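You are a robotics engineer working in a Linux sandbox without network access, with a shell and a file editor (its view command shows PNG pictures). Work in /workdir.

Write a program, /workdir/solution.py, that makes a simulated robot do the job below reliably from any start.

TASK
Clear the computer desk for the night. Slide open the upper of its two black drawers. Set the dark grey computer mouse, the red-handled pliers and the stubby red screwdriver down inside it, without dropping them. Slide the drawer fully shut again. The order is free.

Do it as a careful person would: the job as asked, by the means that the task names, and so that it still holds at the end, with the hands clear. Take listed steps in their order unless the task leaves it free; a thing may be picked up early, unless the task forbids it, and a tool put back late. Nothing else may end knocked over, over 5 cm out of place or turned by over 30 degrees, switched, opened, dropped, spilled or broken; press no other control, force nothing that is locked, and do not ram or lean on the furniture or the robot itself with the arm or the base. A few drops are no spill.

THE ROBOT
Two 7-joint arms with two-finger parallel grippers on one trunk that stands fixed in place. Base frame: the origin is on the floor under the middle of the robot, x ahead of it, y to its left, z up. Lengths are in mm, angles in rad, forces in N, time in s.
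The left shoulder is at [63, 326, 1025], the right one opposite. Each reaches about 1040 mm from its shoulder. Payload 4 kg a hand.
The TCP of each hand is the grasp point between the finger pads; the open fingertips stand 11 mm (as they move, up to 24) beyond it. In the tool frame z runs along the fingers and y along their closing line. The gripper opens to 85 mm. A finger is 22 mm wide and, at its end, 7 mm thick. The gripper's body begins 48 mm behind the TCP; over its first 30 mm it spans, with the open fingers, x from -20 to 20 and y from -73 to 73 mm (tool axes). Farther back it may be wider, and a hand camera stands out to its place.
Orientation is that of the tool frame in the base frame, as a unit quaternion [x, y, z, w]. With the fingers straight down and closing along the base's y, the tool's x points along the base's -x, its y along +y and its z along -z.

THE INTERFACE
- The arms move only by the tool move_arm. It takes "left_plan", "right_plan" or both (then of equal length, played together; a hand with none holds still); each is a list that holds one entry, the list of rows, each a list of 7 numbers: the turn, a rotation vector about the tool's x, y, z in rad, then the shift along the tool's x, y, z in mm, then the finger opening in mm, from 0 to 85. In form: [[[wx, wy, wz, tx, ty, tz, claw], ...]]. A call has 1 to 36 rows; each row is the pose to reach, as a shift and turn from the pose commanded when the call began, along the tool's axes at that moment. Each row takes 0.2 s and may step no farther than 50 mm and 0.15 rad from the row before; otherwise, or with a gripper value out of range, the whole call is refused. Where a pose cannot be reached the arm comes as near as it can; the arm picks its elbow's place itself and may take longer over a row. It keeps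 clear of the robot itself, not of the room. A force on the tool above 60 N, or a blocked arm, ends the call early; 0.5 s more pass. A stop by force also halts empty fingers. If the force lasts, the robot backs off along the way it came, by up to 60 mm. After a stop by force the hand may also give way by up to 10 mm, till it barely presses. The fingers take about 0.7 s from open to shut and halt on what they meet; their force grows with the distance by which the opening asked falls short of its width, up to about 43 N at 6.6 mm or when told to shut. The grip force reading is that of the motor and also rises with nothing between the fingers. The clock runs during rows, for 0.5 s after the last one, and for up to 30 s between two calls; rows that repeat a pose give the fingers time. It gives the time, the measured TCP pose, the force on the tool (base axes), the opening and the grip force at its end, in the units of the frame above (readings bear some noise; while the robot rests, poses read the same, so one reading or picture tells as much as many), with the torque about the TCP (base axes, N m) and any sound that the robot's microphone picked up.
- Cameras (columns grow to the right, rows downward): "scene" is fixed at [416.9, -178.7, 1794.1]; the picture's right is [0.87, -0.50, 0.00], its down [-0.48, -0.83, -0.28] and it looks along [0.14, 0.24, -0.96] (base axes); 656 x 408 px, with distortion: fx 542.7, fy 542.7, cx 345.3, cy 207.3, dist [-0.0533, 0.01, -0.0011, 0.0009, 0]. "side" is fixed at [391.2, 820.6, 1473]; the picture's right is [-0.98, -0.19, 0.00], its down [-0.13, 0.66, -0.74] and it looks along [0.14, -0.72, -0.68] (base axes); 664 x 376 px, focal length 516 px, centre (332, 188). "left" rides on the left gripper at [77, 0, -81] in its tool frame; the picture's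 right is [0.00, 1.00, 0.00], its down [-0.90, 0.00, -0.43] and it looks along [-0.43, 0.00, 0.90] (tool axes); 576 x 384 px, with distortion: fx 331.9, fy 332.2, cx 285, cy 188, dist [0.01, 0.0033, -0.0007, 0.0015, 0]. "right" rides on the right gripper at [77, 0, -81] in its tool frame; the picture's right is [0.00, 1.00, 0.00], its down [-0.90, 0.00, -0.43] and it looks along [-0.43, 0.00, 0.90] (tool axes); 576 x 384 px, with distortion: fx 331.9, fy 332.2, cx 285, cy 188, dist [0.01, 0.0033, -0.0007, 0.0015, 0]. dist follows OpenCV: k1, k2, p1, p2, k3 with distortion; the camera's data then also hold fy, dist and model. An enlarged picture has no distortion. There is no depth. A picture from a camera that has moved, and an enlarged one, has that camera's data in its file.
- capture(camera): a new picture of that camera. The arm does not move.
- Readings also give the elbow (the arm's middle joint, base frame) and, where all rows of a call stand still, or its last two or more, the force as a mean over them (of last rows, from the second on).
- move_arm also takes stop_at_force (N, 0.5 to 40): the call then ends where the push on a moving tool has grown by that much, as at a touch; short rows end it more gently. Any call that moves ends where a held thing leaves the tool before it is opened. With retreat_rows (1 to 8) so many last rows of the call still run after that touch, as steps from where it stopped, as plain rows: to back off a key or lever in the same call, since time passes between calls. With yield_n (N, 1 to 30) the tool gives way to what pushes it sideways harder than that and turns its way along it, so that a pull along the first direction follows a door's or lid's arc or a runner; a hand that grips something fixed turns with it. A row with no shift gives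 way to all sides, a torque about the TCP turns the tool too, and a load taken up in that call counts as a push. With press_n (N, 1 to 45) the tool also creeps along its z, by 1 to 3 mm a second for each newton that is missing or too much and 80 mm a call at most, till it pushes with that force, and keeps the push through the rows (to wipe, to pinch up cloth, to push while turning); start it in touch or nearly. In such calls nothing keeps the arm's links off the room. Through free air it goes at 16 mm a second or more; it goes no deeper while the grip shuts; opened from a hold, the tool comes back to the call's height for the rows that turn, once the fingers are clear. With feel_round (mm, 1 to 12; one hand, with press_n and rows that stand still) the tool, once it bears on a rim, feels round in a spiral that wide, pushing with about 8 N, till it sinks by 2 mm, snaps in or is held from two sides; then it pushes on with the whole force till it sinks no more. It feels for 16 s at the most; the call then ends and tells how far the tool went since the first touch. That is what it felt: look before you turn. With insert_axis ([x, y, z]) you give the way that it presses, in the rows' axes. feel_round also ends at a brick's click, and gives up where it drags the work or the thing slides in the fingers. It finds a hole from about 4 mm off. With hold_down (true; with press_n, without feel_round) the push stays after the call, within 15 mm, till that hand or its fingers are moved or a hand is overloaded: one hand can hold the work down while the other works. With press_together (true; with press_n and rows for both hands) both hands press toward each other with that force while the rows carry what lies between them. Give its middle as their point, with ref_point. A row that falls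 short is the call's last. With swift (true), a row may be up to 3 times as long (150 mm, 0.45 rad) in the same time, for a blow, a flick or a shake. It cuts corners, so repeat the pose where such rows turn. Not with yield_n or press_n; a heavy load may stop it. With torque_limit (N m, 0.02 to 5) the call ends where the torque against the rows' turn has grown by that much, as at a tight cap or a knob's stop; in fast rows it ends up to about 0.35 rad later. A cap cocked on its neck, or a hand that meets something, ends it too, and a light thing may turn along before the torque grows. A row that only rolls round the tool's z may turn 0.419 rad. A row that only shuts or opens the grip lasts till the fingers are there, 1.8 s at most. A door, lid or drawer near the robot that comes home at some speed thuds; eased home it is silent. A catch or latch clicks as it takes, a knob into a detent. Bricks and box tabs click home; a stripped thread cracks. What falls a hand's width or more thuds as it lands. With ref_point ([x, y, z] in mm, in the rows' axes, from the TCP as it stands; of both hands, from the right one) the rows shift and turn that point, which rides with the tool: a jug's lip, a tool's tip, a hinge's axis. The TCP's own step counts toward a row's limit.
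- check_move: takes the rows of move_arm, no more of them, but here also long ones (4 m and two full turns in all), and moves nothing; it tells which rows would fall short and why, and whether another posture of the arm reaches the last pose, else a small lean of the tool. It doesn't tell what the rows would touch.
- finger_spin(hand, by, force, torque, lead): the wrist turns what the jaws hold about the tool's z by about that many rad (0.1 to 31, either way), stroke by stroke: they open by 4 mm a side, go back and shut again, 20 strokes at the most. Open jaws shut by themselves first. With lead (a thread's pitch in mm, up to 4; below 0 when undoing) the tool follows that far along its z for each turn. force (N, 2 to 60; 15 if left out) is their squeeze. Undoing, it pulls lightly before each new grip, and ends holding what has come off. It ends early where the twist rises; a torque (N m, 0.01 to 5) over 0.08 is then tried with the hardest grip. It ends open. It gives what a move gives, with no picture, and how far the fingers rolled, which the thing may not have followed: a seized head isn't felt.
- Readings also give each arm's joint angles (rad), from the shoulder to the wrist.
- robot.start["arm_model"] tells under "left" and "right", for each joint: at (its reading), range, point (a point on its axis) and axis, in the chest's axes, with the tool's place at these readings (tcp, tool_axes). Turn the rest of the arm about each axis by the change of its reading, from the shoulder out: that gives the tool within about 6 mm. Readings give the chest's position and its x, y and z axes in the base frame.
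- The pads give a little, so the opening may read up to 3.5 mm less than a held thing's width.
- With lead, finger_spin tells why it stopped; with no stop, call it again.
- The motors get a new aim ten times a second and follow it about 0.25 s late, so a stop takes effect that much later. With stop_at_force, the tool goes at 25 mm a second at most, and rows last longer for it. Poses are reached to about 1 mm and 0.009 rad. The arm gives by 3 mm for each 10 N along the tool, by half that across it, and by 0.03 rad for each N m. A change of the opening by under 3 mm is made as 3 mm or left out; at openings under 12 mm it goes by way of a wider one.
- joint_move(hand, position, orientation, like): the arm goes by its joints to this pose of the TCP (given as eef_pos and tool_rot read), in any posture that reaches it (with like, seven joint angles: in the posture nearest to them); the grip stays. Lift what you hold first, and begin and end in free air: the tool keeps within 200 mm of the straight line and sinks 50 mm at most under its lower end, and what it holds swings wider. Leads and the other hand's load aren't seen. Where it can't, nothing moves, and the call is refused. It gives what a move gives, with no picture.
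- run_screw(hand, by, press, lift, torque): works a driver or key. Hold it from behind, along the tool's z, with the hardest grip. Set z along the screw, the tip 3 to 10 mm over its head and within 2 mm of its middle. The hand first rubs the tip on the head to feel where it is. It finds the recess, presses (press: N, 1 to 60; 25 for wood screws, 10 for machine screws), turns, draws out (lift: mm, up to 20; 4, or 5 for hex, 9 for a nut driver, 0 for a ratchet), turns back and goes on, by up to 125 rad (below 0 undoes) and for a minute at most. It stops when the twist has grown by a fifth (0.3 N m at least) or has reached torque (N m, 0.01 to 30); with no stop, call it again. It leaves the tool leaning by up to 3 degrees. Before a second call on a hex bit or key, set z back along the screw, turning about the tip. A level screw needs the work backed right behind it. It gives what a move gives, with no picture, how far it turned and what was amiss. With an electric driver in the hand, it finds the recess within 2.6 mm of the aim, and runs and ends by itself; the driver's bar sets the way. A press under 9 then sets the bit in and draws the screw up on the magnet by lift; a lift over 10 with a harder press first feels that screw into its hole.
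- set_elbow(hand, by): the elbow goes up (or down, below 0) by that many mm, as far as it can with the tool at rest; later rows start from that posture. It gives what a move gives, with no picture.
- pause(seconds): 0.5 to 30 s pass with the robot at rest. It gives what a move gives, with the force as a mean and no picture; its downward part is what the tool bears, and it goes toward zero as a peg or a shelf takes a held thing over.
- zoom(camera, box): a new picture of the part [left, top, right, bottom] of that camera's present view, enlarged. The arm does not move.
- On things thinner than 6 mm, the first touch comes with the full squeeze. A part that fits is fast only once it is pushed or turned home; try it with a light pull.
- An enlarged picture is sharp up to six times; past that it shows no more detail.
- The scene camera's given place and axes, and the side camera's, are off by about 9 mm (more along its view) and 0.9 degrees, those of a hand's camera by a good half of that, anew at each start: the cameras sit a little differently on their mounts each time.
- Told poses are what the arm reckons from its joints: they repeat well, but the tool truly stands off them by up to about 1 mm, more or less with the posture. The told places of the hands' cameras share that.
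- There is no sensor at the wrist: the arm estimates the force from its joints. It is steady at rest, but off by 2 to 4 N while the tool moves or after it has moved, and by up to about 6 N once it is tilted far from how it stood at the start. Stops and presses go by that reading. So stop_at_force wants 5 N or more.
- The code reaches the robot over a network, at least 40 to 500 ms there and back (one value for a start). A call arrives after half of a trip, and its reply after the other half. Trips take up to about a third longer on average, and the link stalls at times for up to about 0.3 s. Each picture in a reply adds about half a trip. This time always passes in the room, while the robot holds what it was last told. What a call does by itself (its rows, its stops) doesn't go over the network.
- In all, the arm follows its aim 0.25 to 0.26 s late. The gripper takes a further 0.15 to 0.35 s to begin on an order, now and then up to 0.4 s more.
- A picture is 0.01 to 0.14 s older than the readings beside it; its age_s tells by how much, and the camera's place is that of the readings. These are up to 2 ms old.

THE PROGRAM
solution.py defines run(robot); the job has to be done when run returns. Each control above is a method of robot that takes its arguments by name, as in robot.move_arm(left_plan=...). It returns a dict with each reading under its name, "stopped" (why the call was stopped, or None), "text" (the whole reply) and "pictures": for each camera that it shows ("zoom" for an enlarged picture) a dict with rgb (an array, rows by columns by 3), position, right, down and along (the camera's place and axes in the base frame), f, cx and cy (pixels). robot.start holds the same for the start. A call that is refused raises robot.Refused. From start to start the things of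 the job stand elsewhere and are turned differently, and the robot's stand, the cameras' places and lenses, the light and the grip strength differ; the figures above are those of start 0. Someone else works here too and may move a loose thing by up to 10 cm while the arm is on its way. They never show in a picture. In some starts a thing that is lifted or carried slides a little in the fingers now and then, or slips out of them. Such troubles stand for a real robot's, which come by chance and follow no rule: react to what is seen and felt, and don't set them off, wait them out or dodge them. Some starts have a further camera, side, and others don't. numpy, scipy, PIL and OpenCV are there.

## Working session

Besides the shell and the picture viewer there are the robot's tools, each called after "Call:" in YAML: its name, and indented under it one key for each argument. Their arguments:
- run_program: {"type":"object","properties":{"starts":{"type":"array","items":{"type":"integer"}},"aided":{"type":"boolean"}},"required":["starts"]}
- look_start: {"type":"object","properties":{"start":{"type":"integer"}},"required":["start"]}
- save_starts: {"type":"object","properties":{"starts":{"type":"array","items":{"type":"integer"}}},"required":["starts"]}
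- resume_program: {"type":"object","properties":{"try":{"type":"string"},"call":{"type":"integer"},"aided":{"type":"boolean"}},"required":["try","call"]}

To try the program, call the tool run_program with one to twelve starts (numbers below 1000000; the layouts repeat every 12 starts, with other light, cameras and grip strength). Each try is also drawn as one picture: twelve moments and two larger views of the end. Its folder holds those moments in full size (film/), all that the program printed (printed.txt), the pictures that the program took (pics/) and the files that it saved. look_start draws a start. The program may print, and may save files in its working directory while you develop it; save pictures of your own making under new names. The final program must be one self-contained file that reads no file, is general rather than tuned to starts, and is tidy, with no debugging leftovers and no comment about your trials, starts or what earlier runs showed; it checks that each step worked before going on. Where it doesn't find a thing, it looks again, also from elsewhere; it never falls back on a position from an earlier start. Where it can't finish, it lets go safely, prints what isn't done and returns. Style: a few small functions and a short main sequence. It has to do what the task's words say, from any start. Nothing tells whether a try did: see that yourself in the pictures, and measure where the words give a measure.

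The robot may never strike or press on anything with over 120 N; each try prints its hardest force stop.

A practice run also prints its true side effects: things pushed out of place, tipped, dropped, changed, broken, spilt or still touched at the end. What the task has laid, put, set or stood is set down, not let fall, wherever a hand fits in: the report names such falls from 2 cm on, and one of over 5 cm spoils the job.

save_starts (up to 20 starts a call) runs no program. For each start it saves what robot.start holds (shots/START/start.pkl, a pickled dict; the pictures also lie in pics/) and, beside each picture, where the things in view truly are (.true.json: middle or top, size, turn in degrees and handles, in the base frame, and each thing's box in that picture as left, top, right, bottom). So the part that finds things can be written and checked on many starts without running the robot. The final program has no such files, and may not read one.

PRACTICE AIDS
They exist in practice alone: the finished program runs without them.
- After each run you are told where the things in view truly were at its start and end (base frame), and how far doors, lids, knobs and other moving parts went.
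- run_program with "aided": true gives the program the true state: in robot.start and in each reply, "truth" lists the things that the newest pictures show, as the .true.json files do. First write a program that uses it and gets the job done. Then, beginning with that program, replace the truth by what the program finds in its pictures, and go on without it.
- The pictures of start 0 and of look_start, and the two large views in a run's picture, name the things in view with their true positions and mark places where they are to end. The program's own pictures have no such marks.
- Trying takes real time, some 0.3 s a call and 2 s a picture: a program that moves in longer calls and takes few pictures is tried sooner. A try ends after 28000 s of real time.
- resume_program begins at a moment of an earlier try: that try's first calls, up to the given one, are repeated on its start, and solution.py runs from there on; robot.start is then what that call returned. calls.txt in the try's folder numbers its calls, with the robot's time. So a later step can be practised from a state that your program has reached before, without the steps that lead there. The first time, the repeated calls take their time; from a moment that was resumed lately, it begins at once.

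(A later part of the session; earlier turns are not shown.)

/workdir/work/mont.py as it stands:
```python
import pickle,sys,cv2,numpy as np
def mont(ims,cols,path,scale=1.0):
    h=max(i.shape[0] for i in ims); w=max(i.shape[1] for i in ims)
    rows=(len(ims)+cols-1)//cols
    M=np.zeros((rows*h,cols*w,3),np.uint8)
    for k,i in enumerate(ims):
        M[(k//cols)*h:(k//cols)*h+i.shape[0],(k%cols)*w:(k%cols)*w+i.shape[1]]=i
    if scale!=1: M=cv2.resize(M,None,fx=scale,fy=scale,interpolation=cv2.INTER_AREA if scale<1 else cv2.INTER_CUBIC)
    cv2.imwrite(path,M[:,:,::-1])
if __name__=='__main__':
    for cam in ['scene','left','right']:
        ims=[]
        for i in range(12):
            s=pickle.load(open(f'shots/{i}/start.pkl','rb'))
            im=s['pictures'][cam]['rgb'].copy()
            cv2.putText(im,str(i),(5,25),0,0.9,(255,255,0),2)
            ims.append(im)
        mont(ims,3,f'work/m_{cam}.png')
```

```bash
cd /workdir && cat runs/009_start1/log.txt | cut -c1-230 | head -150; cat work/plan_test.py work/inhand.py work/show.py work/tp.py
```

```text
DBG mount [array([1.82, 3.5 , 1.42]), array([-0.58, -3.25,  4.71])]
  #1 join l t=8 p=[511, 521, 1025] F=[1.8, -0.6, -0.1] w=85.3 g=0.0 q=[-0.3, 0.2, 0.2, 1.8, -0.1, 0.8, 0.1]   
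  #2 join r t=16 p=[511, -521, 1024] F=[-1.9, 4.3, 0.5] w=85.3 g=0.1 q=[-0.2, 0.2, 0.2, 1.8, -0.1, 0.8, 0.1]   
DBG desk [778.2   60.35   0.  ] 0.8389071953005907
  #4 move l t=21 p=[588, 20, 1037] F=[-0.4, 2.1, -0.8] w=85.3 g=0.1 q=[0.9, 0.4, 0.1, 1.8, 1.1, 0.6, -1.6]   
  #5 capture {'camera': 'left'}
DBG handle [783.27  41.99   0.01] 0.7491566051136364 0.8689708113670349
DBG on desk mouse [872.32 -32.83   0.02] 0.8133451143900553
DBG on desk pliers [926.52  46.49   6.28] 0.8323208808898925
DBG on desk screwdriver [ 924.51 -132.65    3.35] 0.5404962257102683
  #7 move l t=29 p=[723, 42, 592] F=[2.2, 0.3, 0.5] w=85.3 g=0.0 q=[0.9, 1.8, 0.4, 1.2, -1.0, -1.1, -1.7]   
  #8 move l t=32 p=[723, 42, 592] F=[2.2, 0.6, 0.6] w=39.2 g=0.1 q=[0.9, 1.9, 0.4, 1.2, -1.1, -1.1, -1.7]   
  #9 move l t=36 p=[777, 42, 587] F=[1.8, -0.8, -1.2] w=39.2 g=0.1 q=[0.8, 1.9, 0.4, 1.0, -1.0, -1.0, -1.6] {'stop': 7} stopped in row 21 (left hand): TOUCH 
DBG touch [-0.21 -0.77 -0.96]
  #10 move l t=37 p=[774, 42, 589] F=[3.0, 0.5, -0.7] w=39.2 g=0.0 q=[0.8, 1.9, 0.4, 1.0, -1.0, -1.0, -1.6]   
  #11 move l t=39 p=[774, 42, 587] F=[3.3, 1.5, -0.5] w=14.8 g=30.0 q=[0.8, 1.9, 0.4, 1.0, -1.0, -1.0, -1.6]   
  #12 move l t=42 p=[633, 39, 588] F=[6.8, -3.3, 0.3] w=14.8 g=29.6 q=[1.1, 1.8, 0.3, 1.4, -1.1, -1.3, -1.8] {'yiel': 10}  
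DBG slid 140.52386451893994 14.8
  #13 move l t=44 p=[633, 39, 588] F=[4.2, -0.2, -0.1] w=39.6 g=0.2 q=[1.1, 1.8, 0.3, 1.4, -1.1, -1.3, -1.8]   
  #14 move l t=46 p=[578, 39, 593] F=[4.0, 1.3, -0.2] w=39.6 g=0.2 q=[1.1, 1.8, 0.2, 1.5, -1.1, -1.4, -1.8]   
  #15 move l t=48 p=[578, 40, 593] F=[3.3, 1.1, 1.0] w=85.3 g=0.2 q=[1.1, 1.8, 0.2, 1.5, -1.1, -1.4, -1.8]   
  #17 move l t=50 p=[578, 40, 800] F=[3.7, 0.7, -1.8] w=85.3 g=0.1 q=[1.2, 1.3, 0.3, 2.0, -1.0, -1.3, -1.8]   
  #18 move l t=58 p=[673, 42, 800] F=[-2.6, -0.2, -1.0] w=85.3 g=0.1 q=[0.8, 1.5, 1.8, 0.8, 1.5, -1.8, -1.6]   
  #19 move l t=59 p=[674, 41, 769] F=[1.0, 0.8, -1.3] w=85.3 g=0.1 q=[0.8, 1.5, 1.7, 0.8, 1.5, -1.7, -1.6]   
  #20 move l t=61 p=[674, 40, 770] F=[0.9, 0.6, -1.0] w=42.5 g=0.0 q=[0.8, 1.5, 1.7, 0.8, 1.5, -1.7, -1.6]   
  #21 move l t=66 p=[674, 41, 713] F=[-0.8, -0.5, 0.7] w=42.5 g=0.1 q=[0.8, 1.6, 1.7, 0.8, 1.4, -1.7, -1.6] {'stop': 8}  
  #22 move l t=68 p=[674, 41, 714] F=[-3.4, -2.4, 1.9] w=15.8 g=29.9 q=[0.8, 1.6, 1.7, 0.8, 1.4, -1.7, -1.6]   
  #23 move l t=71 p=[465, 37, 714] F=[5.0, -6.0, 1.4] w=15.8 g=29.9 q=[1.3, 1.6, 1.7, 1.7, 1.5, -1.7, -1.2] {'yiel': 10}  
DBG slid 349.5536199244533 15.8
  #24 move l t=74 p=[464, 37, 714] F=[0.3, -1.7, 0.1] w=41.8 g=0.1 q=[1.3, 1.6, 1.7, 1.7, 1.5, -1.7, -1.2]   
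  #25 move l t=75 p=[466, 40, 769] F=[-0.9, 0.3, -2.1] w=41.8 g=0.1 q=[1.3, 1.5, 1.7, 1.7, 1.6, -1.7, -1.2]   
  #26 move l t=77 p=[465, 40, 768] F=[-0.2, 1.0, -1.7] w=85.3 g=0.1 q=[1.3, 1.5, 1.7, 1.7, 1.6, -1.7, -1.2]   
  #28 move l t=82 p=[595, 0, 1040] F=[0.7, 0.2, -3.1] w=85.3 g=0.1 q=[1.5, 1.4, 2.2, 1.7, 1.6, -1.3, -2.9]   
  #29 capture {'camera': 'left'}
DBG on desk mouse [871.96 -31.61   6.31] 0.8063181241353353
DBG on desk pliers [924.21  48.91   0.  ] 0.824061393737793
DBG on desk screwdriver [ 927.93 -134.15    3.29] 0.5560996797349718
  #30 check left hand would fall short: row 2, 3, 4, 5, 6, 7 (row 2: joint 7 at its end (1 is at the shoulder); short by 64.0 mm and 0.0 rad; another posture of the arm reaches the last pose)
  #31 check left hand would fall short: row 2, 3, 4, 5, 6, 7 (row 2: joint 7 at its end (1 is at the shoulder); short by 64.0 mm and 0.0 rad; another posture of the arm reaches the last pose)
  #32 check left hand would fall short: row 2, 3 (row 2: joint 7 at its end (1 is at the shoulder); short by 64.0 mm and 0.0 rad; another posture of the arm reaches the last pose)
  #33 check left hand would fall short: row 2, 3 (row 2: joint 7 at its end (1 is at the shoulder); short by 64.0 mm and 0.0 rad; another posture of the arm reaches the last pose)
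  #34 check left hand would fall short: row 2, 3 (row 2: joint 7 at its end (1 is at the shoulder); short by 64.0 mm and 0.0 rad; another posture of the arm reaches the last pose)
  #35 check left hand would fall short: row 2, 3 (row 2: joint 7 at its end (1 is at the shoulder); short by 64.0 mm and 0.0 rad; another posture of the arm reaches the last pose)
  #36 check left hand would fall short: row 2, 3 (row 2: joint 7 at its end (1 is at the shoulder); short by 64.0 mm and 0.0 rad; another posture of the arm reaches the last pose)
  #37 check left hand would fall short: row 2, 3 (row 2: joint 7 at its end (1 is at the shoulder); short by 64.0 mm and 0.0 rad; another posture of the arm reaches the last pose)
  #38 check left hand would fall short: row 2, 3 (row 2: joint 7 at its end (1 is at the shoulder); short by 64.0 mm and 0.0 rad; another posture of the arm reaches the last pose)
  #39 check left hand would fall short: row 2, 3 (row 2: joint 7 at its end (1 is at the shoulder); short by 64.0 mm and 0.0 rad; another posture of the arm reaches the last pose)
  #40 check left hand would fall short: row 2, 3 (row 2: joint 7 at its end (1 is at the shoulder); short by 64.0 mm and 0.0 rad; another posture of the arm reaches the last pose)
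  #41 check left hand would fall short: row 2, 3 (row 2: joint 7 at its end (1 is at the shoulder); short by 64.0 mm and 0.0 rad; another posture of the arm reaches the last pose)
  #42 check left hand would fall short: row 2, 3, 4, 5, 6, 7 (row 2: joint 7 at its end (1 is at the shoulder); short by 39.0 mm and 0.0 rad; another posture of the arm reaches the last pose)
  #43 check left hand would fall short: row 2, 3, 4, 5, 6, 7 (row 2: joint 7 at its end (1 is at the shoulder); short by 39.0 mm and 0.0 rad; another posture of the arm reaches the last pose)
  #44 check left hand would fall short: row 2, 3 (row 2: joint 7 at its end (1 is at the shoulder); short by 39.0 mm and 0.0 rad; another posture of the arm reaches the last pose)
  #45 check left hand would fall short: row 2, 3 (row 2: joint 7 at its end (1 is at the shoulder); short by 39.0 mm and 0.0 rad; another posture of the arm reaches the last pose)
  #46 check left hand would fall short: row 2, 3 (row 2: joint 7 at its end (1 is at the shoulder); short by 39.0 mm and 0.0 rad; another posture of the arm reaches the last pose)
  #47 check left hand would fall short: row 2, 3 (row 2: joint 7 at its end (1 is at the shoulder); short by 39.0 mm and 0.0 rad; another posture of the arm reaches the last pose)
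  #48 check left hand would fall short: row 2, 3 (row 2: joint 7 at its end (1 is at the shoulder); short by 39.0 mm and 0.0 rad; another posture of the arm reaches the last pose)
  #49 check left hand would fall short: row 2, 3 (row 2: joint 7 at its end (1 is at the shoulder); short by 39.0 mm and 0.0 rad; another posture of the arm reaches the last pose)
  #50 check left hand would fall short: row 2, 3 (row 2: joint 7 at its end (1 is at the shoulder); short by 39.0 mm and 0.0 rad; another posture of the arm reaches the last pose)
  #51 check left hand would fall short: row 2, 3 (row 2: joint 7 at its end (1 is at the shoulder); short by 39.0 mm and 0.0 rad; another posture of the arm reaches the last pose)
  #52 check left hand would fall short: row 2, 3 (row 2: joint 7 at its end (1 is at the shoulder); short by 39.0 mm and 0.0 rad; another posture of the arm reaches the last pose)
  #53 check left hand would fall short: row 2, 3 (row 2: joint 7 at its end (1 is at the shoulder); short by 39.0 mm and 0.0 rad; another posture of the arm reaches the last pose)
  #54 check left hand would fall short: row 2, 3 (row 2: joint 7 at its end (1 is at the shoulder); short by 21.0 mm and 0.0 rad; another posture of the arm reaches the last pose)
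  #55 check left hand would fall short: row 2, 3 (row 2: joint 7 at its end (1 is at the shoulder); short by 21.0 mm and 0.0 rad; another posture of the arm reaches the last pose)
  #56 check left hand would fall short: row 2, 3 (row 2: joint 7 at its end (1 is at the shoulder); short by 21.0 mm and 0.0 rad; another posture of the arm reaches the last pose)
  #57 check left hand would fall short: row 2, 3 (row 2: joint 7 at its end (1 is at the shoulder); short by 21.0 mm and 0.0 rad; another posture of the arm reaches the last pose)
  #58 check left hand would fall short: row 2, 3 (row 2: joint 7 at its end (1 is at the shoulder); short by 21.0 mm and 0.0 rad; another posture of the arm reaches the last pose)
  #59 check left hand would fall short: row 2, 3 (row 2: joint 7 at its end (1 is at the shoulder); short by 21.0 mm and 0.0 rad; another posture of the arm reaches the last pose)
  #60 check left hand would fall short: row 2, 3 (row 2: joint 7 at its end (1 is at the shoulder); short by 21.0 mm and 0.0 rad; another posture of the arm reaches the last pose)
  #61 check left hand would fall short: row 2, 3 (row 2: joint 7 at its end (1 is at the shoulder); short by 21.0 mm and 0.0 rad; another posture of the arm reaches the last pose)
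  #62 check left hand would fall short: row 2, 3, 4, 5, 6, 7 (row 2: joint 7 at its end (1 is at the shoulder); short by 21.0 mm and 0.0 rad; another posture of the arm reaches the last pose)
  #63 check left hand would fall short: row 2, 3, 4, 5, 6, 7 (row 2: joint 7 at its end (1 is at the shoulder); short by 21.0 mm and 0.0 rad; another posture of the arm reaches the last pose)
  #64 check left hand would fall short: row 2, 3 (row 2: joint 7 at its end (1 is at the shoulder); short by 21.0 mm and 0.0 rad; another posture of the arm reaches the last pose)
  #65 check left hand would fall short: row 2, 3 (row 2: joint 7 at its end (1 is at the shoulder); short by 21.0 mm and 0.0 rad; another posture of the arm reaches the last pose)
  #66 check left hand would fall short: row 5, 6, 7 (row 5: joint 7 at its end (1 is at the shoulder); short by 18.0 mm and 0.035 rad; another posture of the arm reaches the last pose)
  #67 check left hand would fall short: row 5, 6, 7 (row 5: joint 7 at its end (1 is at the shoulder); short by 18.0 mm and 0.035 rad; another posture of the arm reaches the last pose)
  #68 check left hand would fall short: row 4, 5, 6, 7 (row 4: joint 7 at its end (1 is at the shoulder); short by 4.0 mm and 0.035 rad; another posture of the arm reaches the last pose)
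  #69 check left hand would fall short: row 4, 5, 6, 7 (row 4: joint 7 at its end (1 is at the shoulder); short by 4.0 mm and 0.035 rad; another posture of the arm reaches the last pose)
  #71 move l t=93 p=[812, 100, 902] F=[-1.4, -0.1, -1.0] w=85.3 g=0.1 q=[0.7, 1.4, 1.7, 0.8, 1.4, -1.5, -2.5]   
DBG plan pliers left 2.9983873118569226 16 [ 0.39 -0.13 -0.91] [[  0.26  -0.31  -0.91]
 [224.87  26.22 500.3 ]]
  #72 capture {'camera': 'left'}
DBG relocate pliers [922.96  47.66   0.  ] 0.9161572999592069
  #73 move l t=94 p=[839, 90, 838] F=[0.0, 0.0, 0.2] w=85.3 g=0.0 q=[0.6, 1.4, 1.7, 0.7, 1.4, -1.4, -2.6]   
  #74 capture {'camera': 'left'}
DBG relocate pliers [922.61  48.86   0.01] 0.9172357336267248
  #75 move l t=97 p=[839, 90, 838] F=[0.0, 0.0, -0.5] w=34.6 g=0.0 q=[0.6, 1.4, 1.7, 0.7, 1.4, -1.4, -2.6]   
  #76 move l t=98 p=[841, 90, 833] F=[0.6, -0.1, 0.5] w=34.6 g=0.2 q=[0.6, 1.5, 1.7, 0.7, 1.4, -1.4, -2.6]   
  #77 move l t=102 p=[861, 82, 783] F=[0.0, 0.1, 0.4] w=34.6 g=0.0 q=[0.5, 1.5, 1.7, 0.5, 1.4, -1.3, -2.7] {'stop': 8}  
  #78 move l t=104 p=[861, 82, 784] F=[0.3, 1.7, 2.2] w=17.6 g=29.4 q=[0.5, 1.5, 1.7, 0.5, 1.4, -1.3, -2.7]   
  #79 move l t=106 p=[861, 82, 846] F=[0.3, -0.2, -4.5] w=17.6 g=29.4 q=[0.5, 1.4, 1.7, 0.4, 1.4, -1.3, -2.8]   
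  #80 capture {'camera': 'left'}
  #81 move l t=107 p=[833, 42, 844] F=[-1.9, 1.1, -2.5] w=17.6 g=29.3 q=[0.6, 1.4, 1.7, 0.6, 1.4, -1.4, -2.6]   
  #82 capture {'camera': 'left'}
  #83 move l t=110 p=[556, 65, 845] F=[-0.4, -0.3, -3.7] w=17.6 g=29.9 q=[1.2, 1.4, 1.8, 1.9, 1.4, -1.7, -1.6]   
  #84 capture {'camera': 'left'}
  #85 move l t=114 p=[640, 66, 560] F=[-0.3, 0.9, -1.0] w=17.6 g=30.0 q=[1.0, 1.8, 1.4, 1.5, 0.9, -1.3, -1.7]   
  #86 capture {'camera': 'left'}
  #87 move l t=118 p=[654, 67, 515] F=[-0.2, 0.7, -1.0] w=17.6 g=30.4 q=[0.9, 1.9, 1.4, 1.3, 0.9, -1.2, -1.7] {'stop': 6} stopped in row 18 (left hand): TOUCH 
DBG set down 14.695047199141698 17.6
  #88 move l t=120 p=[654, 66, 515] F=[-0.2, 0.2, -1.4] w=33.5 g=0.1 q=[0.9, 1.9, 1.4, 1.3, 0.9, -1.2, -1.7]   
  #89 move l t=122 p=[639, 66, 560] F=[-0.3, -0.1, -2.4] w=33.5 g=0.0 q=[1.0, 1.8, 1.4, 1.5, 0.9, -1.3, -1.6]   
  #90 move l t=125 p=[556, 66, 846] F=[-0.5, 0.4, -3.3] w=33.5 g=0.0 q=[1.2, 1.4, 1.7, 1.9, 1.4, -1.7, -1.6]   
  #91 move l t=127 p=[556, 66, 845] F=[-0.7, 0.4, -3.3] w=85.3 g=0.1 q=[1.2, 1.4, 1.7, 1.9, 1.4, -1.7, -1.6]   
  #92 capture {'camera': 'left'}
DBG in drawer pliers [693.62   3.81   5.79] 0.9344401359558105
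  #94 move l t=131 p=[594, -1, 1040] F=[0.9, 2.3, -1.1] w=85.3 g=0.0 q=[1.5, 1.4, 2.2, 1.7, 1.6, -1.3, -2.9]   
  #95 capture {'camera': 'left'}
DBG on desk mouse [872.68 -31.61   6.32] 0.7886264324188232
DBG on desk screwdriver [ 927.93 -133.79    3.31] 0.5332903332180448
  #97 move l t=136 p=[512, 522, 1023] F=[0.7, -0.2, -1.3] w=85.3 g=0.1 q=[0.6, 0.9, 1.9, 1.8, 2.0, -1.5, -2.1]   
  #98 join l t=145 p=[511, 521, 1025] F=[-0.2, 1.0, -0.8] w=85.3 g=0.0 q=[-0.2, 0.2, 0.2, 1.8, -0.1, 0.7, 0.1]   
  #100 move r t=150 p=[792, -34, 890] F=[-2.1, 3.7, 4.1] w=85.3 g=0.1 q=[0.5, 1.0, 0.2, 1.0, 0.2, 0.7, -0.6]   
DBG plan mouse right 1.2683255783558218 54 [ 0.54 -0.   -0.84] [[  0.44   0.32  -0.84]
 [280.49  84.55 497.68]]
  #101 capture {'camera': 'right'}
DBG relocate mouse [871.29 -32.56  -0.04] 0.9231972694396973
  #102 move r t=152 p=[829, -31, 830] F=[-0.1, 3.3, 1.6] w=85.3 g=0.1 q=[0.5, 1.1, 0.2, 0.8, 0.2, 0.7, -0.6]   
  #103 capture {'camera': 'right'}
DBG relocate mouse [869.74 -32.56   6.27] 0.9460043907165527
  #104 move r t=154 p=[829, -31, 831] F=[-0.2, 4.0, 1.9] w=78.5 g=0.2 q=[0.5, 1.1, 0.2, 0.8, 0.2, 0.7, -0.6]   
  #105 move r t=154 p=[830, -32, 827] F=[-0.4, 3.2, 2.3] w=78.5 g=0.2 q=[0.5, 1.1, 0.2, 0.8, 0.2, 0.7, -0.6]   
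  #106 move r t=159 p=[862, -33, 781] F=[-0.6, 4.5, 1.9] w=78.1 g=0.0 q=[0.5, 1.3, 0.2, 0.6, 0.2, 0.7, -0.6] {'stop': 8}  
  #107 move r t=161 p=[862, -33, 782] F=[-1.9, 3.5, 3.4] w=53.6 g=29.4 q=[0.5, 1.3, 0.2, 0.6, 0.1, 0.7, -0.6]   
  #108 move r t=162 p=[861, -33, 843] F=[-1.9, 3.6, 2.1] w=53.6 g=29.7 q=[0.5, 1.2, 0.2, 0.6, 0.1, 0.8, -0.5]   
  #109 capture {'camera': 'right'}
  #110 move r t=164 p=[834, 43, 843] F=[1.0, 4.5, 0.5] w=53.6 g=29.6 q=[0.5, 1.2, 0.1, 0.6, 0.1, 0.8, -0.4]   
  #111 capture {'camera': 'right'}
  #112 move r t=166 p=[712, 125, 843] F=[1.5, 3.4, -1.6] w=53.6 g=29.2 q=[0.5, 1.0, -0.1, 1.1, 0.2, 0.5, -0.1]   
  #113 capture {'camera': 'right'}
  #114 move r t=169 p=[712, 125, 557] F=[1.1, 3.3, 1.6] w=53.6 g=29.8 q=[0.6, 1.5, -0.1, 0.9, 0.2, 0.1, -0.1]   
  #115 capture {'camera': 'right'}
  #116 move r t=175 p=[717, 127, 499] F=[-1.2, 4.6, 1.8] w=53.6 g=29.9 q=[0.6, 1.7, -0.1, 0.8, 0.2, 0.1, -0.1] {'stop': 6} stopped in row 23 (right hand): TOUCH 
DBG set down 0.9166485284474106 53.6
  #117 move r t=177 p=[717, 127, 499] F=[-0.9, 4.2, 1.0] w=78.1 g=0.0 q=[0.6, 1.7, -0.1, 0.8, 0.2, 0.1, -0.1]   
  #118 move r t=178 p=[714, 125, 558] F=[0.7, 4.1, 0.2] w=78.5 g=0.1 q=[0.6, 1.5, -0.1, 0.9, 0.2, 0.1, -0.1]   
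  #119 move r t=182 p=[714, 127, 843] F=[-0.7, 3.8, 1.1] w=78.5 g=0.0 q=[0.5, 1.0, -0.1, 1.1, 0.2, 0.5, -0.1]   
  #120 move r t=183 p=[714, 127, 842] F=[-0.3, 3.3, 1.7] w=85.3 g=0.1 q=[0.5, 1.0, -0.1, 1.1, 0.2, 0.5, -0.1]   
  #121 capture {'camera': 'right'}
DBG in drawer mouse [719.75 136.21   0.37] 0.6603359778722128
  #123 move r t=186 p=[593, 0, 1040] F=[-0.5, 3.5, 1.3] w=85.3 g=0.0 q=[1.5, 0.6, 1.0, 1.7, 0.3, 0.4, -0.9]   
  #124 capture {'camera': 'right'}
DBG on desk screwdriver [ 934.01 -141.94    3.23] 0.5426341162787544
  #126 move r t=190 p=[862, -148, 878] F=[-2.5, 1.8, 0.7] w=85.3 g=0.1 q=[0.3, 1.0, 0.1, 1.1, 0.2, 0.3, -0.3]   
DBG plan screwdriver right 0.8396017632871154 35 [-0.67  0.   -0.74] [[  0.67  -0.    -0.74]
 [344.96  10.   497.29]]
  #127 capture {'camera': 'right'}
DBG relocate screwdriver [ 922.96 -134.72    3.32] 0.9521280218053747
  #128 move r t=192 p=[897, -140, 826] F=[0.5, 4.3, 3.3] w=85.3 g=0.0 q=[0.2, 1.1, -0.0, 1.0, 0.2, 0.3, -0.2]   
  #129 capture {'camera': 'right'}
DBG relocate screwdriver [ 921.71 -134.72    3.35] 0.9636437451397931
import sys,glob,time; sys.path.insert(0,'work')
from tp import truth,deskframe,load,trueplace
exec(open('clean.py').read())
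np.set_printoptions(precision=2,suppress=True,linewidth=200)
class R: pass
class V:
    def read(s,c,p): return np.ones((1,len(p),2))
mount_error=lambda *a:np.zeros(3)
for i in map(int,sys.argv[1:]):
    d=f'shots/{i}'; r=R(); r.start=load(d+'/start.pkl'); T=truth(d); o,yaw=deskframe(T)
    arms=[Arm(r,'left'),Arm(r,'right')]; room=Room(placed([*o,yaw]))
    room.on_desk={n:placed(trueplace(T,n),753) for n in LOOKS}; room.opening=315 if i==7 else 350
    for n in ('pliers','mouse','screwdriver'):
        t=time.time(); G=grasps(room,arms,n)
        if not G: print(i,n,'NO GRASP'); del room.on_desk[n]; continue
        g=G[0]; t1=time.time(); D=next(drops(room,V(),n,g),None)
        s=f'{i} {n[:5]} {g.arm.side[0]} c={g.cost:.2f} w={g.width} skew={np.degrees(g.skew):.0f} tilt={np.degrees(np.arccos(-g.hold[2,2])):.0f} roll={np.degrees(np.arcsin(g.hold[2,1])):.0f} {t1-t:.1f}s {time.time()-t1:.1f}s'
        if D is None: print(s,'NO DROP')
        else:
            P=np.linalg.inv(room.drawer())@D[2]; room.in_drawer[n]=P@np.linalg.inv(g.level)
            print(s,'rest',P[:3,3].round(),'z',P[:3,2],'slant %.1f'%(np.linalg.norm((D[0]-D[2])[:2,3])/345))
        del room.on_desk[n]
import sys,glob,pickle; sys.path.insert(0,'/workdir/work')
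from tp import *
for f in sorted(glob.glob(f'/workdir/runs/{sys.argv[1]}/hist.pkl')):
    h=pickle.load(open(f,'rb')); last={}
    for n,side,r in h:
        T={t['name']:t for t in r.get('truth') or []}; P=pose_of(r,side); g=r[side+'_grasp_force']; w=r[side+'_grip_width']
        for nm,full in NAMES.items():
            t=T.get(full)
            if not t: continue
            c=np.array(t['centre']); rel=P[:3,:3].T@(c-P[:3,3]); held=g>15 and w>2 and np.linalg.norm(rel)<75
            if nm in last:
                c0,rel0,held0,y0,w0=last[nm]
                if held and held0 and (np.linalg.norm(rel-rel0)>2.5 or abs(w-w0)>1.5): print(f.split('/')[-2],n,nm,'slid',(rel-rel0).round(0),'tilt',t['tilt'],'w',w0,w,'z',round(P[2,3]))
                if not held and not held0 and np.linalg.norm(c-c0)>6 and c0[2]>700: print(f.split('/')[-2],n,nm,'moved',c0,c,'yaw',y0,t['yaw'],'tcp',P[:3,3].round())
            last[nm]=(c,rel,held,t['yaw'],w)
"""show.py out cols scale run:call ... ; draws the pickled pictures"""
import sys,glob,pickle,cv2,numpy as np
sys.path.insert(0,'/workdir/work')
from mont import mont
ims=[]
for a in sys.argv[4:]:
    r,cs=a.split(':')
    for c in cs.split(','):
        f=glob.glob(f'/workdir/runs/{r}/c{int(c):03d}_*.pkl')[0]
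        im=pickle.load(open(f,'rb'))['pic']['rgb'].copy()
        cv2.putText(im,r+':'+c,(3,14),0,0.5,(255,255,0),1); ims.append(im)
mont(ims,int(sys.argv[2]),sys.argv[1],float(sys.argv[3]))
import sys,glob,json,time,pickle; sys.path.insert(0,'work')
from t9 import truth,deskframe,load
exec(open('src/a_head.py').read()+open('src/b_see.py').read())
np.set_printoptions(precision=2,suppress=True,linewidth=200)
NAMES={'pliers':'pliers','mouse':'computer mouse','screwdriver':'stubby screwdriver'}
def trueplace(T,n):
    t=T[NAMES[n]]; yaw=np.radians(t['yaw']); c=np.array(t['centre'][:2])
    if n=='pliers': c=moved(placed([*c,yaw]),[[36,-26,0]])[0,:2]
    return np.r_[c,yaw]
def wrap(a): return (a+np.pi)%(2*np.pi)-np.pi
def err(p,t): return np.r_[p[:2]-t[:2],np.degrees(wrap(p[2]-t[2]))]
def pose_of(r,side):
    P=shift(*r[side+'_eef_pos']); P[:3,:3]=Rotation.from_quat(r[side+'_tool_rot']).as_matrix(); return P
if __name__=='__main__':
  print(len(DESK_CORNER),{k:len(v) for k,v in LOOKS.items()})
  ds=sorted(glob.glob('shots/*'),key=lambda d:int(d[6:]))
  E=[]
  for d in ds[:int(sys.argv[1])]:
    s=load(d+'/start.pkl'); T=truth(d); o,yaw=deskframe(T); t0=time.time()
    v=View(s['pictures']['scene'])
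    desk,sc=v.fit(DESK_CORNER,0,grid(np.arange(0,1100,15),np.arange(-1000,1000,15)).T,np.radians(np.arange(-90,91,4)),15)
    e=err(desk,np.r_[o,yaw]); line=f'{d} {time.time()-t0:.1f}s desk {e} {sc:.2f}'; row=[*e,sc]
    spots=moved(placed(desk),grid(np.arange(10,480,6),np.arange(-220,400,6),[0]).T)[:,:2]
    for n in LOOKS:
        p,sc=v.fit(LOOKS[n],MAT_TOP,spots,np.radians(np.arange(0,360,8)),6)
        p=np.r_[moved(placed([*o,yaw])@np.linalg.inv(placed(desk)),[[*p[:2],0]])[0,:2],p[2]+yaw-desk[2]]
        e=err(p,trueplace(T,n)); line+=f' | {n[:3]} {e.round(0)} {sc:.2f}'; row+=[*e,sc]
    E.append(row)
    if len(E)<5 or np.abs(np.array(row[4:]).reshape(3,4)[:,:3]).max()>12: print(line,round(time.time()-t0,1),flush=True)
  E=np.array(E); print('median',np.median(E,0)); print('max',np.abs(E).max(0)); print('min',E[:,3::4].min(0))
```

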